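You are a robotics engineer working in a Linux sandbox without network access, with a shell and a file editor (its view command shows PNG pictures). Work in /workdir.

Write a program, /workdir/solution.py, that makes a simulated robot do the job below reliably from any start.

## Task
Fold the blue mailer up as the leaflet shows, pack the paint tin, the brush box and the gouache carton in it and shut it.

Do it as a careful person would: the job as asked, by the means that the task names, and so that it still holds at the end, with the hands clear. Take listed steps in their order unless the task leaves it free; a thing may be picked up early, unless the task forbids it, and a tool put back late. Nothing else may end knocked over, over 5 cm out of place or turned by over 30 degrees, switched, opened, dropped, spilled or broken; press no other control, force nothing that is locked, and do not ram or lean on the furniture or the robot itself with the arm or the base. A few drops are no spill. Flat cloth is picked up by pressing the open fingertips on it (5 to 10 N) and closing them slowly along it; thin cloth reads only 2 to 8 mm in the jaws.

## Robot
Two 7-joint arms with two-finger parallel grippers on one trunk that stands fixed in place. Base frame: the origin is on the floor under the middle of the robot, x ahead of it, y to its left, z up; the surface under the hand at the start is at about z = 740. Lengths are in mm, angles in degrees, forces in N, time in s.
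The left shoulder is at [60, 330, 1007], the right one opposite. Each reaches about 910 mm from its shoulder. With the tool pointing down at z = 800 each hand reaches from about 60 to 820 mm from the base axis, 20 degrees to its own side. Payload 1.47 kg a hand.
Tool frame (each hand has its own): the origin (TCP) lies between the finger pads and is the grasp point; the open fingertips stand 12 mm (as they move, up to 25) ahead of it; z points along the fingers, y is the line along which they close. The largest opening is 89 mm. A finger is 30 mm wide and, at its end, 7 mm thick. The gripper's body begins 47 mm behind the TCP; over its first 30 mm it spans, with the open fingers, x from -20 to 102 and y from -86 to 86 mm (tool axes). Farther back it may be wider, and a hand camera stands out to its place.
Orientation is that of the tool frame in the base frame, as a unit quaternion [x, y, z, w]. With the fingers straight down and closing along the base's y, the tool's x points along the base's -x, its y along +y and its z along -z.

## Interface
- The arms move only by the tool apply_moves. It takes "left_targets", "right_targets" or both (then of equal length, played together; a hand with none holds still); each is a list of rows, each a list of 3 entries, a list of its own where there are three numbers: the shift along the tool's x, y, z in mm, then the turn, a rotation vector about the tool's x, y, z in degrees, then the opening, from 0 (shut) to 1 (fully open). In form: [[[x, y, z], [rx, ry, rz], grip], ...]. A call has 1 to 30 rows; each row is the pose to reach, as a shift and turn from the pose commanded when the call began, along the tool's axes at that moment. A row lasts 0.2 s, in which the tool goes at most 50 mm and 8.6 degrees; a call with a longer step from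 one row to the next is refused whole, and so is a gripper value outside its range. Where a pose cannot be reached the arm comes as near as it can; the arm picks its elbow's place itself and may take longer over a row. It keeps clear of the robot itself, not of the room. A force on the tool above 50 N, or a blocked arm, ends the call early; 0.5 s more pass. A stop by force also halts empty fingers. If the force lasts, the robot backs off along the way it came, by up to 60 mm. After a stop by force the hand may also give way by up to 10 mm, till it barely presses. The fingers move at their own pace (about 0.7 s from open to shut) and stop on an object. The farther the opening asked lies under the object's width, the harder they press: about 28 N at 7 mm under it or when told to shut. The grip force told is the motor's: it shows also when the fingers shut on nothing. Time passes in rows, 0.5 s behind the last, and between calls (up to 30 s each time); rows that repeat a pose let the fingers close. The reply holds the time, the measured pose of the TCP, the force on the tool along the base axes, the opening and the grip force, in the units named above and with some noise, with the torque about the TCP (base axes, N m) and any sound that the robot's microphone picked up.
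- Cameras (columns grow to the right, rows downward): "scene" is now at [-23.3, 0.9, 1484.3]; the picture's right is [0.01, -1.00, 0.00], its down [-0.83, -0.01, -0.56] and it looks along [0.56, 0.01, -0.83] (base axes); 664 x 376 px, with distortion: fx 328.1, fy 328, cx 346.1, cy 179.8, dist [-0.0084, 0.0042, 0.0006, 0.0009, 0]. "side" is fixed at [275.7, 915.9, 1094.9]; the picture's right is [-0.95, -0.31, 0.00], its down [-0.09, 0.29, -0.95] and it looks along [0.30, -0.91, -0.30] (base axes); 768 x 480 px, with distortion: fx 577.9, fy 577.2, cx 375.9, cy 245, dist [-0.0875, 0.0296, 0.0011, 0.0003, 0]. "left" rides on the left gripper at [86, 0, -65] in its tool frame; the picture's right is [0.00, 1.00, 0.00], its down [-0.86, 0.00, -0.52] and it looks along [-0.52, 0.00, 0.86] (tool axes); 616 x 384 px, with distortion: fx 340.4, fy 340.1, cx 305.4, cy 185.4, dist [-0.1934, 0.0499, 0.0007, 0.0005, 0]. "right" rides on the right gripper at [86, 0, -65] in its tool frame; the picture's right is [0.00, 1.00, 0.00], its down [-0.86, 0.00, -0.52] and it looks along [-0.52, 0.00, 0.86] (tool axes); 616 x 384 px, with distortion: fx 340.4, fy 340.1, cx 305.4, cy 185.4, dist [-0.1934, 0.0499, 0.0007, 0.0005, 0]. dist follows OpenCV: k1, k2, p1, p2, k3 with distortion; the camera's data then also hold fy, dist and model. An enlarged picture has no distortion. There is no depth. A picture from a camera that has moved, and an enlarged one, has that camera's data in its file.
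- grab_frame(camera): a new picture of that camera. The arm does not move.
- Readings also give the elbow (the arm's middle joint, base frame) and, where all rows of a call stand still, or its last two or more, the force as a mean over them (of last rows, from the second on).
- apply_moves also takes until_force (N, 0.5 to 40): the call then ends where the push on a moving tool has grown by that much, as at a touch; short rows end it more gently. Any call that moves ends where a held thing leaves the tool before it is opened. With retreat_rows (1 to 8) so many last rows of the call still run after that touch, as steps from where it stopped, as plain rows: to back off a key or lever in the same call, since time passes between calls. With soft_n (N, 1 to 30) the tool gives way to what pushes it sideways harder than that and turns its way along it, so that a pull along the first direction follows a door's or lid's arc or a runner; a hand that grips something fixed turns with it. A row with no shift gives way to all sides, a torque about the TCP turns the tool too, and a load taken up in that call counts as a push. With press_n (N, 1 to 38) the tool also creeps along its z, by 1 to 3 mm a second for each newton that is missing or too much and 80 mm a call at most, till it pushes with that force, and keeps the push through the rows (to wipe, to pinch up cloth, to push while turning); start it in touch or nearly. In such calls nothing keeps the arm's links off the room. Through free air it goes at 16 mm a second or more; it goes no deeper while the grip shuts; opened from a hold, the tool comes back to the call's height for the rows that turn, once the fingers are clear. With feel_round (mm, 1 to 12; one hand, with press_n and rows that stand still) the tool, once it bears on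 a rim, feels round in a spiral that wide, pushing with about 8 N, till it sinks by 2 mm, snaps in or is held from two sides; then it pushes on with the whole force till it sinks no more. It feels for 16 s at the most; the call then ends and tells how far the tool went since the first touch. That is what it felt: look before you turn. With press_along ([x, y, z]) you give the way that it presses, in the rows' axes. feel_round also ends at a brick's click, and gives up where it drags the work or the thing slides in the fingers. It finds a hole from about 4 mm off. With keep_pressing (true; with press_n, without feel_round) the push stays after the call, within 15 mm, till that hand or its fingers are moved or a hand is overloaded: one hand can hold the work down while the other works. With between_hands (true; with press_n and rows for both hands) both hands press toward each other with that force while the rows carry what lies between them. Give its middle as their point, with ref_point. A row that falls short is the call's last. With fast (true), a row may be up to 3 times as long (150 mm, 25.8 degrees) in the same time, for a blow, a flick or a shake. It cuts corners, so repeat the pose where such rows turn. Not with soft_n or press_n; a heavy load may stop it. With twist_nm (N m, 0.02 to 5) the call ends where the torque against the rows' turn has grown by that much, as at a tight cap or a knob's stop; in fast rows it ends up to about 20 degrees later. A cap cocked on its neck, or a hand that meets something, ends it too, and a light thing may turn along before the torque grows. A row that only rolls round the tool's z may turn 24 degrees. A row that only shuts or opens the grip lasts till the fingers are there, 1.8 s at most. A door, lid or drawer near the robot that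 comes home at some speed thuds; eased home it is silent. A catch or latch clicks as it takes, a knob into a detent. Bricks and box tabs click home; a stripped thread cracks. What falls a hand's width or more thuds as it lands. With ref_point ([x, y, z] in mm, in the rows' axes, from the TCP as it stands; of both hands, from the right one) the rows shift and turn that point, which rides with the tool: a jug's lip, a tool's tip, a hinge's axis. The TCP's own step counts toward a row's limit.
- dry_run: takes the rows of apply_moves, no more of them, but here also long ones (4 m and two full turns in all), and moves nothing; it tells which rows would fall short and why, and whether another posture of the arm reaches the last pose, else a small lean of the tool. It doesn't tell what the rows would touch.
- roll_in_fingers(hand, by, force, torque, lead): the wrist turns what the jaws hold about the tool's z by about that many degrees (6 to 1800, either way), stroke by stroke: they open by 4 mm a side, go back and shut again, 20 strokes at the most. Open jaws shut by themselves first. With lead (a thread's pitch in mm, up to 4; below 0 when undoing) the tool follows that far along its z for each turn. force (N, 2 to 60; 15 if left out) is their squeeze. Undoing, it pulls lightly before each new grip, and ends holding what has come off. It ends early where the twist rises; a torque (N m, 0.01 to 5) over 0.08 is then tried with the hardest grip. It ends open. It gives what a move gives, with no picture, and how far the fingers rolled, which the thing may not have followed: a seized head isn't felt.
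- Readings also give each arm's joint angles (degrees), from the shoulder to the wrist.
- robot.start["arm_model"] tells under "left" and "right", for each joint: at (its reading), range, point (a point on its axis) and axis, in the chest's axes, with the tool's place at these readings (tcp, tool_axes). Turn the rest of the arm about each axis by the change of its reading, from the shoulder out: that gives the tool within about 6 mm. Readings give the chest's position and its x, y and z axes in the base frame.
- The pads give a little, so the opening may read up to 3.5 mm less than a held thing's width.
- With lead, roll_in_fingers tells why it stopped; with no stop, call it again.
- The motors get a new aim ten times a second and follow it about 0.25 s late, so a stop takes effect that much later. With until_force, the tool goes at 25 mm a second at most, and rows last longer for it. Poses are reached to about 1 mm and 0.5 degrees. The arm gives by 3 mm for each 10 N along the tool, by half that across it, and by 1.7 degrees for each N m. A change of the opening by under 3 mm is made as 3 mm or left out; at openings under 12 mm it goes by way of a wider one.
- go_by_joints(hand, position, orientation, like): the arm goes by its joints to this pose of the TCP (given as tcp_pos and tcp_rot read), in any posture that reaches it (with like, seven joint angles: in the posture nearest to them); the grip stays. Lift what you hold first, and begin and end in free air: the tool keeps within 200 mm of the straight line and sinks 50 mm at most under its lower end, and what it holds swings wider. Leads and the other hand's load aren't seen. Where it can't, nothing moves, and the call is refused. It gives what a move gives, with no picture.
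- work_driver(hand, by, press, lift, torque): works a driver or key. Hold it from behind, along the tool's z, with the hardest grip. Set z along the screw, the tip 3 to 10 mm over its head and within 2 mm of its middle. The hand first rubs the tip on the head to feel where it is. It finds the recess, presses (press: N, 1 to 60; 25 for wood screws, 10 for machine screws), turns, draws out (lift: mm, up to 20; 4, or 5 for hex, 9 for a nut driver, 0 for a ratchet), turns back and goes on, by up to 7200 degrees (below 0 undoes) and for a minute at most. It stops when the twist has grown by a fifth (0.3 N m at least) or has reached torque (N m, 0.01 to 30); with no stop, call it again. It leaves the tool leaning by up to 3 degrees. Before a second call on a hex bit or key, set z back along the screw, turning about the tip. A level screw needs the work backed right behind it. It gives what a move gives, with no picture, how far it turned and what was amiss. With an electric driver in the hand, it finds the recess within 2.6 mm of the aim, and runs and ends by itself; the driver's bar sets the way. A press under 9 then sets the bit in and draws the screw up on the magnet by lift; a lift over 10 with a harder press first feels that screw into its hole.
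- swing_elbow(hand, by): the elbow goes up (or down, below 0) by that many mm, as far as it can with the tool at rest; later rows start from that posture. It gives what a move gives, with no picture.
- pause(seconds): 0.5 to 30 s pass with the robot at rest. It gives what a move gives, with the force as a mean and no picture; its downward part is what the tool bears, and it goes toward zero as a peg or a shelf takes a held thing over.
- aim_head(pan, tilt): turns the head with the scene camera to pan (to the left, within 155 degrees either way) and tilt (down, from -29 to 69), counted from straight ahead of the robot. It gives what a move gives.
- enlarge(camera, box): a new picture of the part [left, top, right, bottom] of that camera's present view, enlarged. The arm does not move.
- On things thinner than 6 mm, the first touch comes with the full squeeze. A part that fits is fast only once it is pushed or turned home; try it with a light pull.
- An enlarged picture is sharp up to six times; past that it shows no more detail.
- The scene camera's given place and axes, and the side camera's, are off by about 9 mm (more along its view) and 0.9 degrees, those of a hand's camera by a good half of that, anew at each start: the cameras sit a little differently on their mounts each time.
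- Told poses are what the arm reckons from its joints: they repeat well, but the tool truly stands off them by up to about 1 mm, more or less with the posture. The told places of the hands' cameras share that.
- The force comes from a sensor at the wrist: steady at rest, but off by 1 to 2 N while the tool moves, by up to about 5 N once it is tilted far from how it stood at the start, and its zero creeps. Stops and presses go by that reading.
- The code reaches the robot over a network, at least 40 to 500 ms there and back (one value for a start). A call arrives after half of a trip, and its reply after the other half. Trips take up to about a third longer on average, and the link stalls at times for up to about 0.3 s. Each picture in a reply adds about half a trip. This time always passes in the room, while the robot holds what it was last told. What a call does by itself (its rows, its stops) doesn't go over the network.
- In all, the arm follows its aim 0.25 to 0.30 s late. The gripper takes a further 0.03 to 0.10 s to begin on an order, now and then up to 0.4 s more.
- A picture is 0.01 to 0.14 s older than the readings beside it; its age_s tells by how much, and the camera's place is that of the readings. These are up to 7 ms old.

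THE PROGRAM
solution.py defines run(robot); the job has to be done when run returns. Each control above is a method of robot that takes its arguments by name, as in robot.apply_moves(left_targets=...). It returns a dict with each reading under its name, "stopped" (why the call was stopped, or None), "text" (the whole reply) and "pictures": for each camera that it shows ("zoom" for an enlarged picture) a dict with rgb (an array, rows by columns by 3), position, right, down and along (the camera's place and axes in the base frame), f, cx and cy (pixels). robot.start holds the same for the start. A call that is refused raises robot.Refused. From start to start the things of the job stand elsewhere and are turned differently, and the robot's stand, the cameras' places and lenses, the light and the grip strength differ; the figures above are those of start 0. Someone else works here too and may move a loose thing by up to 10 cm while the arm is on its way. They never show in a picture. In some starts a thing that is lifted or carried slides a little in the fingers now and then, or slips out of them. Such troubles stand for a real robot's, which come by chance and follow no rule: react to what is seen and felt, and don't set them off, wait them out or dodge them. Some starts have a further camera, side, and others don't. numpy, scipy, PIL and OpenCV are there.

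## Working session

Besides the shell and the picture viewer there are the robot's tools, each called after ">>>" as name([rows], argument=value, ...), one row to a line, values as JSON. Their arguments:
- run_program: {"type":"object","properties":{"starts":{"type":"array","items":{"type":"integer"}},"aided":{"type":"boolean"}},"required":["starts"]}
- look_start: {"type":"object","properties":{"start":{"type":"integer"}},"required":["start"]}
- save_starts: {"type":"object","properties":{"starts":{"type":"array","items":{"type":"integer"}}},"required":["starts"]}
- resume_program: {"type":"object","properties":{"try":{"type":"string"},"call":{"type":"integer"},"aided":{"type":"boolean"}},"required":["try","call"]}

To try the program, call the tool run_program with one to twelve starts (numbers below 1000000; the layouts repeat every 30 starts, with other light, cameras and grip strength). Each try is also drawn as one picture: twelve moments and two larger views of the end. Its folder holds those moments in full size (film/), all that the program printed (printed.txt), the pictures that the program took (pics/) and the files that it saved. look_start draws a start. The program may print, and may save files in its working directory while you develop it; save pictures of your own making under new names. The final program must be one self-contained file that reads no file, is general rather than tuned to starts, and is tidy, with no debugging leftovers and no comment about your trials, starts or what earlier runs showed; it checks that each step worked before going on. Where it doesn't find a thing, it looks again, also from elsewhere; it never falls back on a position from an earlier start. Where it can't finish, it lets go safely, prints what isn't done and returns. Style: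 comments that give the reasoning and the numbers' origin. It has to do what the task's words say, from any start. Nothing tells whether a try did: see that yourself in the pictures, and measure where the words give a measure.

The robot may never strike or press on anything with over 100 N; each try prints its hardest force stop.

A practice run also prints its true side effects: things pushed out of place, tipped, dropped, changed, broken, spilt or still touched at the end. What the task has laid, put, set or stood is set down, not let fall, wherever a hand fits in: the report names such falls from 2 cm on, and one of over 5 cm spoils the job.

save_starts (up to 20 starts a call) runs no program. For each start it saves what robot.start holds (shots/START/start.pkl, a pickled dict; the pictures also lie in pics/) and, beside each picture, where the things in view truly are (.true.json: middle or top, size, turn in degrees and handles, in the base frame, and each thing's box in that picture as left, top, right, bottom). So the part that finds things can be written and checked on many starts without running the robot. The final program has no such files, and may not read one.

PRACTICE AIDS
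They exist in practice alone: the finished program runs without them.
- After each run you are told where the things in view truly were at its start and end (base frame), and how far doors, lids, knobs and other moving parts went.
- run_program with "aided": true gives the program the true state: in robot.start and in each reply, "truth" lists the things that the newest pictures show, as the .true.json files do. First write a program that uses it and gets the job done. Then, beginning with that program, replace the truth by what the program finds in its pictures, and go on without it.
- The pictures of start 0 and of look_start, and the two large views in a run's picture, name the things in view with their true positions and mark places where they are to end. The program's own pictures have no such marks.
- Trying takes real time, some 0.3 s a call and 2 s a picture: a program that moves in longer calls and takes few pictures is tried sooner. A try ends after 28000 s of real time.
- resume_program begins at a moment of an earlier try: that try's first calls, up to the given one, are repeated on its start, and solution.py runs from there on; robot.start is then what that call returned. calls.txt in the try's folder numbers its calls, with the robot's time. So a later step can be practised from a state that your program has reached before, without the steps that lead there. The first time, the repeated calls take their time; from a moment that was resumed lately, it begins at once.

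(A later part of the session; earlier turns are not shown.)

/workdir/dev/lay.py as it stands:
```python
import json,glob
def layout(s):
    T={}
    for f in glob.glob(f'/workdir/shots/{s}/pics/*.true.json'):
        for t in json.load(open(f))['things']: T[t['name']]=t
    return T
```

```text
truly, at the start (base frame, mm): blue mailer middle [468.0, 216.0, 741.0], turned -104.0 degrees; paint tin middle [608.0, -194.0, 757.0], turned -111.0 degrees; blue mailer inside top [471.0, 215.0, 743.0], turned -104.0 degrees; brush box middle [535.0, -166.0, 757.0], turned -111.0 degrees; gouache carton middle [472.0, -142.0, 757.0], turned -111.0 degrees; blue mailer right outer wall middle [433.0, 83.0, 741.0], turned to 0.0 degrees (shut 90.0, open 0.0); blue mailer front wall middle [375.0, 240.0, 741.0], turned to 0.0 degrees (shut 90.0, open 0.0); goods board middle [542.0, -169.0, 744.0], turned -111.0 degrees; blue mailer right front ear middle [344.0, 116.0, 741.0], turned to -0.0 degrees (shut 90.0, open 0.0); blue mailer right wall top middle [424.0, 46.0, 741.0], turned to 0.0 degrees (shut 90.0, open 0.0); blue mailer back wall middle [561.0, 192.0, 741.0], turned to -0.0 degrees (shut 90.0, open 0.0); blue mailer right back ear middle [528.0, 69.0, 741.0], turned to 0.0 degrees (shut 90.0, open 0.0); blue mailer right inner wall middle [415.0, 10.0, 741.0], turned to 0.0 degrees (shut 90.0, open 0.0); blue mailer left outer wall middle [502.0, 350.0, 741.0], turned to 0.0 degrees (shut 90.0, open 0.0); blue mailer left front ear middle [408.0, 363.0, 741.0], turned to -0.0 degrees (shut 90.0, open 0.0); blue mailer right lid wing middle [623.0, 55.0, 741.0], turned to 0.0 degrees (shut 90.0, open 0.0)
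truly, at the end (base frame, mm): blue mailer middle [453.0, 141.0, 741.0], turned -95.0 degrees; paint tin middle [453.0, 141.0, 751.0], turned -94.0 degrees; blue mailer inside top [457.0, 141.0, 743.0], turned -95.0 degrees; brush box middle [454.0, 143.0, 767.0], turned -95.0 degrees; gouache carton middle [453.0, 144.0, 783.0], turned -94.0 degrees; blue mailer left wall top middle [461.0, 241.0, 810.0], turned to 92.6 degrees (shut 90.0, open 0.0); blue mailer left front ear middle [427.0, 244.0, 775.0], turned to 89.5 degrees (shut 90.0, open 0.0); blue mailer left outer wall middle [461.0, 244.0, 776.0], turned to 89.6 degrees (shut 90.0, open 0.0); goods board middle [542.0, -169.0, 744.0], turned -111.0 degrees; blue mailer left lid wing middle [461.0, 233.0, 782.0], turned to 89.2 degrees (shut 90.0, open 0.0); blue mailer left inner wall middle [461.0, 237.0, 776.0], turned to 86.8 degrees (shut 90.0, open 0.0); blue mailer left back ear middle [494.0, 238.0, 774.0], turned to 89.6 degrees (shut 90.0, open 0.0); blue mailer lid middle [454.0, 141.0, 808.0], turned to 91.1 degrees (shut 90.0, open 0.0); blue mailer front wall middle [392.0, 146.0, 776.0], turned to 89.3 degrees (shut 90.0, open 0.0); blue mailer right wall top middle [445.0, 41.0, 811.0], turned to 88.1 degrees (shut 90.0, open 0.0); blue mailer tuck flap middle [395.0, 146.0, 775.0], turned to 88.5 degrees (shut 90.0, open 0.0)
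truly, parts that move: blue mailer right outer wall turns from 90 (shut) to 0 (open) degrees: 0 at the start, 0 to 90.3 on the way, 89.6 at the end; blue mailer front wall turns from 90 (shut) to 0 (open) degrees: 0 at the start, 0 to 104 on the way, 89.3 at the end; blue mailer right front ear turns from 90 (shut) to 0 (open) degrees: -0 at the start, -0.2 to 140.3 on the way, 89.5 at the end; blue mailer right wall top turns from 90 (shut) to 0 (open) degrees: 0 at the start, 0 to 91.4 on the way, 88.1 at the end; blue mailer back wall turns from 90 (shut) to 0 (open) degrees: -0 at the start, -0 to 99.4 on the way, 91.1 at the end; blue mailer right back ear turns from 90 (shut) to 0 (open) degrees: 0 at the start, -25 to 138.6 on the way, 89.5 at the end; blue mailer right inner wall turns from 90 (shut) to 0 (open) degrees: 0 at the start, 0 to 112.9 on the way, 91.3 at the end; blue mailer left outer wall turns from 90 (shut) to 0 (open) degrees: 0 at the start, -0.1 to 90 on the way, 89.6 at the end
   WALL 2 -12
The mailer is folded, packed and shut.
BW=91 FW=89 LBE=90 LFE=90 LIW=87 LLW=89 LOW=90 LWT=93 RBE=90 RFE=90 RIW=91 RLW=89 ROW=90 RWT=88 TF=88 lid=91

start 86: the program ran to its end; ended at 781 s after 369 calls; force stops 0; side effects: none; picture: runs/103_start86/film.png
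truly, at the start (base frame, mm): blue mailer middle [382.0, 194.0, 741.0], turned -82.0 degrees; paint tin middle [544.0, -235.0, 757.0], turned 91.0 degrees; blue mailer inside top [386.0, 195.0, 743.0], turned -82.0 degrees; brush box middle [622.0, -234.0, 757.0], turned 91.0 degrees; gouache carton middle [689.0, -233.0, 757.0], turned 91.0 degrees; blue mailer back wall middle [477.0, 208.0, 741.0], turned to -0.0 degrees (shut 90.0, open 0.0); blue mailer right back ear middle [493.0, 81.0, 741.0], turned to 0.0 degrees (shut 90.0, open 0.0); blue mailer right outer wall middle [401.0, 58.0, 741.0], turned to 0.0 degrees (shut 90.0, open 0.0); blue mailer right wall top middle [406.0, 20.0, 741.0], turned to 0.0 degrees (shut 90.0, open 0.0); blue mailer front wall middle [287.0, 181.0, 741.0], turned to 0.0 degrees (shut 90.0, open 0.0); blue mailer lid middle [570.0, 221.0, 741.0], turned to -0.0 degrees (shut 90.0, open 0.0); blue mailer right inner wall middle [411.0, -17.0, 741.0], turned to 0.0 degrees (shut 90.0, open 0.0); blue mailer right lid wing middle [587.0, 104.0, 741.0], turned to 0.0 degrees (shut 90.0, open 0.0); blue mailer right front ear middle [306.0, 55.0, 741.0], turned to -0.0 degrees (shut 90.0, open 0.0); blue mailer left back ear middle [458.0, 334.0, 741.0], turned to 0.0 degrees (shut 90.0, open 0.0); blue mailer left outer wall middle [363.0, 331.0, 741.0], turned to 0.0 degrees (shut 90.0, open 0.0)
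truly, at the end (base frame, mm): blue mailer middle [454.0, 140.0, 741.0], turned -94.0 degrees; paint tin middle [453.0, 139.0, 751.0], turned 86.0 degrees; blue mailer inside top [458.0, 140.0, 743.0], turned -94.0 degrees; brush box middle [454.0, 141.0, 767.0], turned 86.0 degrees; gouache carton middle [454.0, 141.0, 783.0], turned 86.0 degrees; blue mailer left wall top middle [461.0, 240.0, 810.0], turned to 92.5 degrees (shut 90.0, open 0.0); blue mailer left front ear middle [427.0, 242.0, 775.0], turned to 89.5 degrees (shut 90.0, open 0.0); blue mailer left outer wall middle [461.0, 243.0, 776.0], turned to 89.6 degrees (shut 90.0, open 0.0); blue mailer left lid wing middle [461.0, 232.0, 782.0], turned to 89.2 degrees (shut 90.0, open 0.0); blue mailer left inner wall middle [461.0, 236.0, 776.0], turned to 86.9 degrees (shut 90.0, open 0.0); blue mailer left back ear middle [494.0, 237.0, 774.0], turned to 89.6 degrees (shut 90.0, open 0.0); goods board middle [614.0, -234.0, 744.0], turned 91.0 degrees; blue mailer lid middle [454.0, 140.0, 808.0], turned to 91.1 degrees (shut 90.0, open 0.0); blue mailer right wall top middle [447.0, 40.0, 811.0], turned to 89.2 degrees (shut 90.0, open 0.0); blue mailer front wall middle [392.0, 144.0, 776.0], turned to 89.3 degrees (shut 90.0, open 0.0); blue mailer tuck flap middle [395.0, 144.0, 775.0], turned to 88.5 degrees (shut 90.0, open 0.0)
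truly, parts that move: blue mailer back wall turns from 90 (shut) to 0 (open) degrees: -0 at the start, -0 to 94 on the way, 91.1 at the end; blue mailer right back ear turns from 90 (shut) to 0 (open) degrees: 0 at the start, -26.9 to 137.3 on the way, 89.5 at the end; blue mailer right outer wall turns from 90 (shut) to 0 (open) degrees: 0 at the start, 0 to 90.3 on the way, 89.6 at the end; blue mailer right wall top turns from 90 (shut) to 0 (open) degrees: 0 at the start, -0.1 to 89.9 on the way, 89.2 at the end; blue mailer front wall turns from 90 (shut) to 0 (open) degrees: 0 at the start, 0 to 103.5 on the way, 89.3 at the end; blue mailer lid turns from 90 (shut) to 0 (open) degrees: -0 at the start, -94.4 to 91.1 on the way, 91.1 at the end; blue mailer right inner wall turns from 90 (shut) to 0 (open) degrees: 0 at the start, 0 to 110.8 on the way, 90.2 at the end; blue mailer right lid wing turns from 90 (shut) to 0 (open) degrees: 0 at the start, -4.9 to 172 on the way, 89.2 at the end
   WALL 2 -59
The mailer is folded, packed and shut.
BW=91 FW=89 LBE=90 LFE=90 LIW=87 LLW=89 LOW=90 LWT=92 RBE=90 RFE=90 RIW=90 RLW=89 ROW=90 RWT=89 TF=88 lid=91

start 87: the program ran to its end; ended at 759 s after 377 calls; force stops 0; side effects: none; picture: runs/103_start87/film.png
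truly, at the start (base frame, mm): blue mailer middle [503.0, 281.0, 741.0], turned -80.0 degrees; paint tin middle [452.0, -251.0, 757.0], turned -169.0 degrees; blue mailer inside top [507.0, 282.0, 743.0], turned -80.0 degrees; brush box middle [437.0, -175.0, 757.0], turned -169.0 degrees; gouache carton middle [424.0, -109.0, 757.0], turned -169.0 degrees; goods board middle [439.0, -183.0, 744.0], turned -169.0 degrees; blue mailer front wall middle [409.0, 264.0, 741.0], turned to 0.0 degrees (shut 90.0, open 0.0); blue mailer right front ear middle [433.0, 139.0, 741.0], turned to -0.0 degrees (shut 90.0, open 0.0); blue mailer right outer wall middle [528.0, 145.0, 741.0], turned to 0.0 degrees (shut 90.0, open 0.0); blue mailer left front ear middle [387.0, 389.0, 741.0], turned to -0.0 degrees (shut 90.0, open 0.0); blue mailer right inner wall middle [542.0, 71.0, 741.0], turned to 0.0 degrees (shut 90.0, open 0.0); blue mailer right wall top middle [535.0, 108.0, 741.0], turned to 0.0 degrees (shut 90.0, open 0.0); blue mailer left outer wall middle [478.0, 417.0, 741.0], turned to 0.0 degrees (shut 90.0, open 0.0); blue mailer back wall middle [598.0, 298.0, 741.0], turned to -0.0 degrees (shut 90.0, open 0.0); blue mailer right back ear middle [619.0, 173.0, 741.0], turned to 0.0 degrees (shut 90.0, open 0.0); blue mailer left wall top middle [471.0, 454.0, 741.0], turned to 0.0 degrees (shut 90.0, open 0.0)
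truly, at the end (base frame, mm): blue mailer middle [454.0, 140.0, 741.0], turned -94.0 degrees; paint tin middle [455.0, 140.0, 751.0], turned -93.0 degrees; blue mailer inside top [458.0, 140.0, 743.0], turned -94.0 degrees; brush box middle [455.0, 143.0, 767.0], turned -93.0 degrees; gouache carton middle [455.0, 141.0, 783.0], turned -93.0 degrees; goods board middle [439.0, -183.0, 744.0], turned -169.0 degrees; blue mailer left wall top middle [461.0, 240.0, 810.0], turned to 92.6 degrees (shut 90.0, open 0.0); blue mailer left front ear middle [427.0, 242.0, 775.0], turned to 89.5 degrees (shut 90.0, open 0.0); blue mailer left outer wall middle [461.0, 243.0, 776.0], turned to 89.6 degrees (shut 90.0, open 0.0); blue mailer left lid wing middle [461.0, 232.0, 782.0], turned to 89.2 degrees (shut 90.0, open 0.0); blue mailer left inner wall middle [461.0, 236.0, 776.0], turned to 86.8 degrees (shut 90.0, open 0.0); blue mailer left back ear middle [494.0, 238.0, 774.0], turned to 89.6 degrees (shut 90.0, open 0.0); blue mailer lid middle [455.0, 140.0, 808.0], turned to 91.1 degrees (shut 90.0, open 0.0); blue mailer right wall top middle [448.0, 40.0, 811.0], turned to 88.9 degrees (shut 90.0, open 0.0); blue mailer front wall middle [393.0, 144.0, 776.0], turned to 89.3 degrees (shut 90.0, open 0.0); blue mailer tuck flap middle [396.0, 144.0, 775.0], turned to 88.5 degrees (shut 90.0, open 0.0)
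truly, parts that move: blue mailer front wall turns from 90 (shut) to 0 (open) degrees: 0 at the start, 0 to 106.3 on the way, 89.3 at the end; blue mailer right front ear turns from 90 (shut) to 0 (open) degrees: -0 at the start, -0.2 to 134.8 on the way, 89.5 at the end; blue mailer right outer wall turns from 90 (shut) to 0 (open) degrees: 0 at the start, 0 to 90.4 on the way, 89.6 at the end; blue mailer left front ear turns from 90 (shut) to 0 (open) degrees: -0 at the start, -0 to 135 on the way, 89.5 at the end; blue mailer right inner wall turns from 90 (shut) to 0 (open) degrees: 0 at the start, 0 to 121.3 on the way, 90.5 at the end; blue mailer right wall top turns from 90 (shut) to 0 (open) degrees: 0 at the start, 0 to 90.3 on the way, 88.9 at the end; blue mailer left outer wall turns from 90 (shut) to 0 (open) degrees: 0 at the start, -0.1 to 89.9 on the way, 89.6 at the end; blue mailer back wall turns from 90 (shut) to 0 (open) degrees: -0 at the start, -0 to 91.1 on the way, 91.1 at the end
   REFUSED 346 go_by_joints it found no way there; nothing moved
   at call 346 BW=90 FW=90 LBE=90 LFE=90 LIW=87 LLW=88 LOW=90 LWT=93 RBE=90 RFE=90 RIW=90 RLW=86 ROW=90 RWT=89 TF=70 lid=5
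Trouble in folding the lid's wings: go_by_joints was refused: it found no way there; nothing moved.
   WALL 348 -13
   WALL 349 -31
The mailer is folded, packed and shut.
BW=91 FW=89 LBE=90 LFE=90 LIW=87 LLW=89 LOW=90 LWT=93 RBE=90 RFE=90 RIW=90 RLW=89 ROW=90 RWT=89 TF=88 lid=91

start 88: the program ran to its end; ended at 803 s after 362 calls; force stops 0; side effects: none; picture: runs/103_start88/film.png
truly, at the start (base frame, mm): blue mailer middle [427.0, 207.0, 741.0], turned -105.0 degrees; paint tin middle [501.0, -261.0, 757.0], turned -160.0 degrees; blue mailer inside top [431.0, 206.0, 743.0], turned -105.0 degrees; brush box middle [474.0, -187.0, 757.0], turned -160.0 degrees; gouache carton middle [451.0, -125.0, 757.0], turned -160.0 degrees; blue mailer back wall middle [520.0, 181.0, 741.0], turned to -0.0 degrees (shut 90.0, open 0.0); blue mailer right outer wall middle [390.0, 74.0, 741.0], turned to 0.0 degrees (shut 90.0, open 0.0); blue mailer front wall middle [335.0, 232.0, 741.0], turned to 0.0 degrees (shut 90.0, open 0.0); blue mailer right back ear middle [484.0, 59.0, 741.0], turned to 0.0 degrees (shut 90.0, open 0.0); blue mailer right wall top middle [380.0, 37.0, 741.0], turned to 0.0 degrees (shut 90.0, open 0.0); blue mailer right front ear middle [302.0, 109.0, 741.0], turned to -0.0 degrees (shut 90.0, open 0.0); goods board middle [476.0, -195.0, 744.0], turned -160.0 degrees; blue mailer left outer wall middle [464.0, 340.0, 741.0], turned to 0.0 degrees (shut 90.0, open 0.0); blue mailer right inner wall middle [370.0, 1.0, 741.0], turned to 0.0 degrees (shut 90.0, open 0.0); blue mailer lid middle [611.0, 156.0, 741.0], turned to -0.0 degrees (shut 90.0, open 0.0); blue mailer left back ear middle [552.0, 304.0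, 741.0], turned to 0.0 degrees (shut 90.0, open 0.0)
truly, at the end (base frame, mm): blue mailer middle [454.0, 141.0, 741.0], turned -94.0 degrees; paint tin middle [455.0, 141.0, 751.0], turned -93.0 degrees; blue mailer inside top [458.0, 140.0, 743.0], turned -94.0 degrees; brush box middle [456.0, 143.0, 767.0], turned -93.0 degrees; gouache carton middle [456.0, 143.0, 783.0], turned -93.0 degrees; goods board middle [476.0, -195.0, 744.0], turned -160.0 degrees; blue mailer left wall top middle [461.0, 241.0, 810.0], turned to 92.8 degrees (shut 90.0, open 0.0); blue mailer left front ear middle [426.0, 243.0, 775.0], turned to 89.5 degrees (shut 90.0, open 0.0); blue mailer left outer wall middle [461.0, 244.0, 776.0], turned to 89.6 degrees (shut 90.0, open 0.0); blue mailer left lid wing middle [461.0, 233.0, 782.0], turned to 89.8 degrees (shut 90.0, open 0.0); blue mailer left inner wall middle [460.0, 237.0, 776.0], turned to 86.6 degrees (shut 90.0, open 0.0); blue mailer left back ear middle [494.0, 239.0, 774.0], turned to 89.6 degrees (shut 90.0, open 0.0); blue mailer lid middle [454.0, 141.0, 808.0], turned to 91.1 degrees (shut 90.0, open 0.0); blue mailer right wall top middle [448.0, 41.0, 811.0], turned to 86.2 degrees (shut 90.0, open 0.0); blue mailer front wall middle [392.0, 145.0, 776.0], turned to 89.3 degrees (shut 90.0, open 0.0); blue mailer tuck flap middle [395.0, 144.0, 775.0], turned to 88.5 degrees (shut 90.0, open 0.0)
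truly, parts that move: blue mailer back wall turns from 90 (shut) to 0 (open) degrees: -0 at the start, -0 to 93.9 on the way, 91.1 at the end; blue mailer right outer wall turns from 90 (shut) to 0 (open) degrees: 0 at the start, 0 to 90.3 on the way, 89.6 at the end; blue mailer front wall turns from 90 (shut) to 0 (open) degrees: 0 at the start, 0 to 104.9 on the way, 89.3 at the end; blue mailer right back ear turns from 90 (shut) to 0 (open) degrees: 0 at the start, -23.1 to 139.6 on the way, 89.5 at the end; blue mailer right wall top turns from 90 (shut) to 0 (open) degrees: 0 at the start, 0 to 87.5 on the way, 86.2 at the end; blue mailer right front ear turns from 90 (shut) to 0 (open) degrees: -0 at the start, -0.2 to 139.3 on the way, 89.5 at the end; blue mailer left outer wall turns from 90 (shut) to 0 (open) degrees: 0 at the start, -0.1 to 90.2 on the way, 89.6 at the end; blue mailer right inner wall turns from 90 (shut) to 0 (open) degrees: 0 at the start, 0 to 110.7 on the way, 93.2 at the end
   WALL 2 -52
   REFUSED 127 go_by_joints it found no way there; nothing moved
The mailer is folded, packed and shut.
BW=91 FW=89 LBE=90 LFE=90 LIW=87 LLW=90 LOW=90 LWT=93 RBE=90 RFE=90 RIW=93 RLW=89 ROW=90 RWT=86 TF=88 lid=91

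start 89: the program ran to its end; ended at 817 s after 360 calls; force stops 0; side effects: none; picture: runs/103_start89/film.png
truly, at the start (base frame, mm): blue mailer middle [496.0, 196.0, 741.0], turned -43.0 degrees; paint tin middle [592.0, -233.0, 757.0], turned -171.0 degrees; blue mailer inside top [499.0, 199.0, 743.0], turned -43.0 degrees; brush box middle [580.0, -155.0, 757.0], turned -171.0 degrees; gouache carton middle [569.0, -89.0, 757.0], turned -171.0 degrees; blue mailer left front ear middle [338.0, 213.0, 741.0], turned to -0.0 degrees (shut 90.0, open 0.0); blue mailer front wall middle [431.0, 125.0, 741.0], turned to 0.0 degrees (shut 90.0, open 0.0); blue mailer left outer wall middle [395.0, 289.0, 741.0], turned to 0.0 degrees (shut 90.0, open 0.0); blue mailer left wall top middle [367.0, 315.0, 741.0], turned to 0.0 degrees (shut 90.0, open 0.0); blue mailer left inner wall middle [340.0, 340.0, 741.0], turned to 0.0 degrees (shut 90.0, open 0.0); blue mailer left back ear middle [467.0, 352.0, 741.0], turned to 0.0 degrees (shut 90.0, open 0.0); blue mailer back wall middle [562.0, 266.0, 741.0], turned to -0.0 degrees (shut 90.0, open 0.0); blue mailer right front ear middle [526.0, 40.0, 741.0], turned to -0.0 degrees (shut 90.0, open 0.0); goods board middle [581.0, -163.0, 744.0], turned -171.0 degrees; blue mailer right outer wall middle [598.0, 102.0, 741.0], turned to 0.0 degrees (shut 90.0, open 0.0); blue mailer right back ear middle [654.0, 179.0, 741.0], turned to 0.0 degrees (shut 90.0, open 0.0)
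truly, at the end (base frame, mm): blue mailer middle [455.0, 143.0, 741.0], turned -94.0 degrees; paint tin middle [455.0, 143.0, 751.0], turned -93.0 degrees; blue mailer inside top [459.0, 142.0, 743.0], turned -94.0 degrees; brush box middle [456.0, 145.0, 767.0], turned -93.0 degrees; gouache carton middle [456.0, 145.0, 783.0], turned -93.0 degrees; blue mailer left wall top middle [461.0, 243.0, 810.0], turned to 92.7 degrees (shut 90.0, open 0.0); blue mailer left front ear middle [427.0, 245.0, 775.0], turned to 89.5 degrees (shut 90.0, open 0.0); blue mailer left outer wall middle [462.0, 246.0, 776.0], turned to 89.6 degrees (shut 90.0, open 0.0); blue mailer left lid wing middle [462.0, 235.0, 782.0], turned to 89.5 degrees (shut 90.0, open 0.0); blue mailer left inner wall middle [461.0, 239.0, 776.0], turned to 86.7 degrees (shut 90.0, open 0.0); blue mailer left back ear middle [495.0, 240.0, 774.0], turned to 89.6 degrees (shut 90.0, open 0.0); goods board middle [581.0, -163.0, 744.0], turned -171.0 degrees; blue mailer lid middle [456.0, 143.0, 808.0], turned to 91.1 degrees (shut 90.0, open 0.0); blue mailer front wall middle [393.0, 146.0, 776.0], turned to 89.3 degrees (shut 90.0, open 0.0); blue mailer tuck flap middle [396.0, 146.0, 775.0], turned to 88.5 degrees (shut 90.0, open 0.0); blue mailer right wall top middle [449.0, 43.0, 811.0], turned to 89.2 degrees (shut 90.0, open 0.0)
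truly, parts that move: blue mailer left front ear turns from 90 (shut) to 0 (open) degrees: -0 at the start, -0 to 137 on the way, 89.5 at the end; blue mailer front wall turns from 90 (shut) to 0 (open) degrees: 0 at the start, 0 to 104.1 on the way, 89.3 at the end; blue mailer left outer wall turns from 90 (shut) to 0 (open) degrees: 0 at the start, -0.1 to 90.1 on the way, 89.6 at the end; blue mailer left wall top turns from 90 (shut) to 0 (open) degrees: 0 at the start, 0 to 98.1 on the way, 92.7 at the end; blue mailer left inner wall turns from 90 (shut) to 0 (open) degrees: 0 at the start, 0 to 107.7 on the way, 86.7 at the end; blue mailer left back ear turns from 90 (shut) to 0 (open) degrees: 0 at the start, -43.8 to 140.1 on the way, 89.6 at the end; blue mailer back wall turns from 90 (shut) to 0 (open) degrees: -0 at the start, -0.1 to 92.2 on the way, 91.1 at the end; blue mailer right front ear turns from 90 (shut) to 0 (open) degrees: -0 at the start, -0.1 to 137.2 on the way, 89.5 at the end
   WALL 2 -18
The mailer is folded, packed and shut.
BW=91 FW=89 LBE=90 LFE=90 LIW=87 LLW=90 LOW=90 LWT=93 RBE=90 RFE=90 RIW=90 RLW=89 ROW=90 RWT=89 TF=88 lid=91

start 90: the program ran to its end; ended at 714 s after 359 calls; force stops 0; side effects: none; picture: runs/103_start90/film.png
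truly, at the start (base frame, mm): blue mailer middle [510.0, 226.0, 741.0], turned -120.0 degrees; paint tin middle [546.0, -226.0, 757.0], turned -57.0 degrees; blue mailer inside top [514.0, 224.0, 743.0], turned -120.0 degrees; brush box middle [480.0, -268.0, 757.0], turned -57.0 degrees; gouache carton middle [424.0, -304.0, 757.0], turned -57.0 degrees; goods board middle [487.0, -264.0, 744.0], turned -57.0 degrees; blue mailer right front ear middle [365.0, 163.0, 741.0], turned to -0.0 degrees (shut 90.0, open 0.0); blue mailer front wall middle [427.0, 274.0, 741.0], turned to 0.0 degrees (shut 90.0, open 0.0); blue mailer right outer wall middle [441.0, 107.0, 741.0], turned to 0.0 degrees (shut 90.0, open 0.0); blue mailer right wall top middle [422.0, 74.0, 741.0], turned to 0.0 degrees (shut 90.0, open 0.0); blue mailer right inner wall middle [404.0, 42.0, 741.0], turned to 0.0 degrees (shut 90.0, open 0.0); blue mailer right back ear middle [529.0, 69.0, 741.0], turned to 0.0 degrees (shut 90.0, open 0.0); blue mailer back wall middle [594.0, 178.0, 741.0], turned to -0.0 degrees (shut 90.0, open 0.0); blue mailer right lid wing middle [617.0, 29.0, 741.0], turned to 0.0 degrees (shut 90.0, open 0.0); blue mailer left front ear middle [492.0, 384.0, 741.0], turned to -0.0 degrees (shut 90.0, open 0.0); blue mailer left outer wall middle [579.0, 346.0, 741.0], turned to 0.0 degrees (shut 90.0, open 0.0)
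truly, at the end (base frame, mm): blue mailer middle [455.0, 137.0, 741.0], turned -93.0 degrees; paint tin middle [455.0, 138.0, 751.0], turned -93.0 degrees; blue mailer inside top [459.0, 137.0, 743.0], turned -93.0 degrees; brush box middle [456.0, 141.0, 767.0], turned -93.0 degrees; gouache carton middle [455.0, 139.0, 783.0], turned -93.0 degrees; goods board middle [487.0, -264.0, 744.0], turned -57.0 degrees; blue mailer left wall top middle [461.0, 237.0, 810.0], turned to 92.7 degrees (shut 90.0, open 0.0); blue mailer left front ear middle [427.0, 239.0, 775.0], turned to 89.5 degrees (shut 90.0, open 0.0); blue mailer left outer wall middle [461.0, 241.0, 776.0], turned to 89.6 degrees (shut 90.0, open 0.0); blue mailer left lid wing middle [461.0, 230.0, 782.0], turned to 89.2 degrees (shut 90.0, open 0.0); blue mailer left inner wall middle [461.0, 234.0, 776.0], turned to 86.7 degrees (shut 90.0, open 0.0); blue mailer left back ear middle [494.0, 235.0, 774.0], turned to 89.6 degrees (shut 90.0, open 0.0); blue mailer lid middle [455.0, 137.0, 808.0], turned to 91.1 degrees (shut 90.0, open 0.0); blue mailer right wall top middle [449.0, 37.0, 811.0], turned to 86.9 degrees (shut 90.0, open 0.0); blue mailer front wall middle [393.0, 141.0, 776.0], turned to 89.3 degrees (shut 90.0, open 0.0); blue mailer tuck flap middle [396.0, 141.0, 775.0], turned to 88.5 degrees (shut 90.0, open 0.0)
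truly, parts that move: blue mailer right front ear turns from 90 (shut) to 0 (open) degrees: -0 at the start, -0.1 to 138.9 on the way, 89.5 at the end; blue mailer front wall turns from 90 (shut) to 0 (open) degrees: 0 at the start, 0 to 103.4 on the way, 89.3 at the end; blue mailer right outer wall turns from 90 (shut) to 0 (open) degrees: 0 at the start, 0 to 90.3 on the way, 89.6 at the end; blue mailer right wall top turns from 90 (shut) to 0 (open) degrees: 0 at the start, 0 to 87.9 on the way, 86.9 at the end; blue mailer right inner wall turns from 90 (shut) to 0 (open) degrees: 0 at the start, 0 to 113.1 on the way, 92.5 at the end; blue mailer right back ear turns from 90 (shut) to 0 (open) degrees: 0 at the start, -31.9 to 140.3 on the way, 89.5 at the end; blue mailer back wall turns from 90 (shut) to 0 (open) degrees: -0 at the start, -0.1 to 98.4 on the way, 91.1 at the end; blue mailer right lid wing turns from 90 (shut) to 0 (open) degrees: 0 at the start, -3.8 to 172 on the way, 89.2 at the end
   WALL 2 -11
The mailer is folded, packed and shut.
BW=91 FW=89 LBE=90 LFE=90 LIW=87 LLW=89 LOW=90 LWT=93 RBE=90 RFE=90 RIW=92 RLW=89 ROW=90 RWT=87 TF=88 lid=91

start 91: the program ran to its end; ended at 924 s after 387 calls; force stops 0; side effects: none; picture: runs/103_start91/film.png
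truly, at the start (base frame, mm): blue mailer middle [410.0, 220.0, 741.0], turned -149.0 degrees; paint tin middle [503.0, -342.0, 757.0], turned -174.0 degrees; blue mailer inside top [412.0, 217.0, 743.0], turned -149.0 degrees; brush box middle [495.0, -264.0, 757.0], turned -174.0 degrees; gouache carton middle [489.0, -198.0, 757.0], turned -174.0 degrees; blue mailer left back ear middle [568.0, 205.0, 741.0], turned to 0.0 degrees (shut 90.0, open 0.0); blue mailer left outer wall middle [529.0, 291.0, 741.0], turned to 0.0 degrees (shut 90.0, open 0.0); blue mailer left wall top middle [561.0, 311.0, 741.0], turned to 0.0 degrees (shut 90.0, open 0.0); blue mailer left lid wing middle [610.0, 117.0, 741.0], turned to 0.0 degrees (shut 90.0, open 0.0); blue mailer left inner wall middle [593.0, 330.0, 741.0], turned to 0.0 degrees (shut 90.0, open 0.0); blue mailer back wall middle [460.0, 138.0, 741.0], turned to -0.0 degrees (shut 90.0, open 0.0); blue mailer lid middle [508.0, 57.0, 741.0], turned to 0.0 degrees (shut 90.0, open 0.0); blue mailer left front ear middle [471.0, 367.0, 741.0], turned to -0.0 degrees (shut 90.0, open 0.0); goods board middle [496.0, -272.0, 744.0], turned -174.0 degrees; mailer folding leaflet middle [855.0, 106.0, 873.0], turned -83.0 degrees; blue mailer front wall middle [361.0, 302.0, 741.0], turned to 0.0 degrees (shut 90.0, open 0.0)
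truly, at the end (base frame, mm): blue mailer middle [453.0, 136.0, 741.0], turned -95.0 degrees; paint tin middle [453.0, 136.0, 751.0], turned -94.0 degrees; blue mailer inside top [457.0, 135.0, 743.0], turned -95.0 degrees; brush box middle [452.0, 138.0, 767.0], turned -94.0 degrees; gouache carton middle [451.0, 137.0, 783.0], turned -94.0 degrees; goods board middle [496.0, -272.0, 744.0], turned -174.0 degrees; blue mailer left wall top middle [461.0, 236.0, 810.0], turned to 92.8 degrees (shut 90.0, open 0.0); blue mailer left front ear middle [427.0, 238.0, 775.0], turned to 89.5 degrees (shut 90.0, open 0.0); blue mailer left outer wall middle [461.0, 239.0, 776.0], turned to 89.6 degrees (shut 90.0, open 0.0); blue mailer left lid wing middle [461.0, 228.0, 782.0], turned to 89.2 degrees (shut 90.0, open 0.0); blue mailer left inner wall middle [461.0, 232.0, 776.0], turned to 86.6 degrees (shut 90.0, open 0.0); blue mailer left back ear middle [494.0, 233.0, 774.0], turned to 89.6 degrees (shut 90.0, open 0.0); blue mailer lid middle [454.0, 136.0, 808.0], turned to 91.1 degrees (shut 90.0, open 0.0); blue mailer right wall top middle [445.0, 36.0, 811.0], turned to 89.4 degrees (shut 90.0, open 0.0); blue mailer front wall middle [392.0, 141.0, 776.0], turned to 89.3 degrees (shut 90.0, open 0.0); blue mailer tuck flap middle [395.0, 140.0, 775.0], turned to 88.5 degrees (shut 90.0, open 0.0)
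truly, parts that move: blue mailer left back ear turns from 90 (shut) to 0 (open) degrees: 0 at the start, -62.1 to 137.9 on the way, 89.6 at the end; blue mailer left outer wall turns from 90 (shut) to 0 (open) degrees: 0 at the start, 0 to 90.2 on the way, 89.6 at the end; blue mailer left wall top turns from 90 (shut) to 0 (open) degrees: 0 at the start, 0 to 98.5 on the way, 92.8 at the end; blue mailer left lid wing turns from 90 (shut) to 0 (open) degrees: 0 at the start, -1.8 to 172 on the way, 89.2 at the end; blue mailer left inner wall turns from 90 (shut) to 0 (open) degrees: 0 at the start, 0 to 107.8 on the way, 86.6 at the end; blue mailer back wall turns from 90 (shut) to 0 (open) degrees: -0 at the start, -0 to 102.1 on the way, 91.1 at the end; blue mailer lid turns from 90 (shut) to 0 (open) degrees: 0 at the start, -93.6 to 91.1 on the way, 91.1 at the end; blue mailer left front ear turns from 90 (shut) to 0 (open) degrees: -0 at the start, -0.2 to 139.9 on the way, 89.5 at the end
   WALL 2 -60
   at call 226 BW=89 FW=90 LBE=90 LFE=90 LIW=86 LOW=90 LWT=93 RBE=90 RFE=90 RIW=90 ROW=90 RWT=90 lid=-57
Trouble in packing the paint tin: the paint tin is not where it seemed to be.
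The mailer is folded, packed and shut.
BW=91 FW=89 LBE=90 LFE=90 LIW=87 LLW=89 LOW=90 LWT=93 RBE=90 RFE=90 RIW=90 RLW=89 ROW=90 RWT=89 TF=88 lid=91
```

```bash
cd /workdir; ls; wc -l src/*; cat dev/mk.sh; cat dev/lib.py
```

```text
__pycache__
dev
pics
runs
shots
solution.py
src
start0
view
   480 src/1_rig.py
   150 src/2_bodies.py
   378 src/3_sight.py
   280 src/4_job.py
   410 src/5_fold.py
   467 src/6_pack.py
  2165 total
#!/bin/bash
# mk.sh                      pure program
# mk.sh dev "PY" [state]     with hook; PY = extra python; state = runs/X/state_K.pkl
cd /workdir
cat src/[0-9]_*.py > solution.py
if [ $# -gt 0 ]; then cat dev/hook.py >> solution.py
  if [ -n "$3" ]; then python3 - "$3" >> solution.py <<'P'
import sys,base64,re,zlib,pickle
b=open(sys.argv[1],'rb').read(); S=zlib.decompress(b)
print("FIRST=%s; STATE=%r"%(re.search(r'state_(\d+)',sys.argv[1]).group(1),base64.b64encode(zlib.compress(S,9)).decode()))
print('resume at call',pickle.loads(S)['n'],file=sys.stderr)
P
  fi
  if [ -f "$2" ]; then cat "$2" >> solution.py; else echo -e "$2" >> solution.py; fi
fi
python3 -m py_compile solution.py
import glob,json,pickle,time,sys
exec(compile(''.join(open(_f).read() for _f in sorted(glob.glob('/workdir/src/[0-9]_*.py'))),'/workdir/solution.py','exec'))
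from PIL import Image
np.set_printoptions(precision=1,suppress=True,linewidth=200)
exec(open('/workdir/dev/lay.py').read())
class StartOnly:
    Refused=type('Refused',(Exception,),{})
    def __init__(s,n): s.start=pickle.load(open(f'/workdir/shots/{n}/start.pkl','rb'))
def overlay(view,body,scale=1,all_=False):
    im=np.clip(view.raw*(140/np.median(view.raw))**0.7,0,255).astype(np.uint8); im[view.open<0.5]=im[view.open<0.5]*0.75
    im=cv2.resize(im,None,fx=scale,fy=scale,interpolation=cv2.INTER_CUBIC)
    F=body.faces(); pairs,n=view.rim(F); P=view.project(np.vstack(F))
    px=lambda p:tuple(int(c*16) for c in (p+0.5)*scale-0.5)
    if all_:
        for i in view.shown(F): cv2.polylines(im,[np.array([px(p) for p in view.project(F[i])],np.int32)],True,(255,160,0),1,cv2.LINE_AA,4)
    if len(pairs):
        m=P[pairs].mean(1); d=view.edges(body.colour,m,n,4)
        for a,e in zip(m,d): cv2.circle(im,px(a),18,(255,0,0) if np.isnan(e) else (255,255,0) if abs(e)>1.5 else (0,255,0),-1,cv2.LINE_AA,4)
    return im
def sheet(ims,cols,w,out='/workdir/view/m.png',labels=None):
    h=int(w*0.6); W=np.zeros((h*((len(ims)+cols-1)//cols),w*cols,3),np.uint8)
    for i,im in enumerate(ims):
        s=min(w/im.shape[1],h/im.shape[0]); im=cv2.resize(im,(int(im.shape[1]*s),int(im.shape[0]*s)),interpolation=cv2.INTER_AREA)
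        if labels: cv2.putText(im,str(labels[i]),(3,13),0,0.45,(255,255,0),1,cv2.LINE_AA)
        W[h*(i//cols):,w*(i%cols):][:im.shape[0],:im.shape[1]]=im
    Image.fromarray(W).save(out)
import zlib
def load(p): return pickle.loads(zlib.decompress(open(p,'rb').read()))
def unpack_view(d,mounts,colours):
    v=object.__new__(View); v.camera=d['camera']; v.raw=cv2.imdecode(np.frombuffer(d['png'],np.uint8),-1).astype(np.float32); v.told=d['told']; v.focal=d['focal']; v.centre=d['centre']; v.lens=d['lens']; v.open=cv2.imdecode(np.frombuffer(d['open'],np.uint8),-1).astype(np.float32)/255
    v.remount(mounts[v.camera]); v.balance(colours[v.camera]); return v
def room_pic(room,view):
    im=sample(view.raw,view.project(room.grid)); im=np.clip(im*(140/np.median(view.raw))**0.7,0,255).astype(np.uint8)
    im=cv2.resize(im,None,fx=2,fy=2); 
    for m,c in (((room.inside>0).astype(np.uint8),(0,255,0)),(room.taken,(255,0,0))):
        cs,_=cv2.findContours(cv2.resize(m,None,fx=2,fy=2,interpolation=cv2.INTER_NEAREST),cv2.RETR_LIST,cv2.CHAIN_APPROX_NONE); cv2.drawContours(im,cs,-1,c,1)
    return np.ascontiguousarray(im[::-1,::-1])

def getlook(p):
    D=load(p); V=[unpack_view(d,D['mounts'],D['colours']) for d in D['views']]
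    b={'blue':Mailer(0,0,0),'red':TIN,'green':BRUSH_BOX,'white':CARTON,'paper':CARTON}[D['kind']]
    return D,V,b.but(D['prior']),b.but(D['found'])

def getjob(p):
    S=load(p); r=type('R',(),dict(start={**S['now'],**S['start']}))(); job=Job(r)
    job.box=Mailer(0,0,0).but(S['box']); job.room=object.__new__(Room); job.room.__dict__.update(S['room'],grid=table_grid(Room.X,Room.Y,Room.CELL))
    job.rig.arms[RIGHT].bound=min(-445,S['room']['right_end']+45); job.rig.things=lambda:[job.box.balls(),job.room.balls]; job.S=S
    return job
def why(arm,way,other=None):
    p=arm.plan(way,other)
    if p.postures is None: return 'unreachable'
    Q=p.postures; B=[arm.balls(q,max(w.gap or 0 for w in way)) for q in Q]; m=np.minimum(Q-arm.low,arm.high-Q).min(0)
    return f"score {p.score:.0f} jnt{m.argmin()+1} {m.min():.0f} elb {Q[:,3].min():.0f} swing {Q[np.abs(Q[:,2]).argmax(),2]:.0f} wall {min(map(arm.wall_room,B)):.0f}"+(f" apart {min(clearance(b,other) for b in B):.0f}" if other is not None else '')
```

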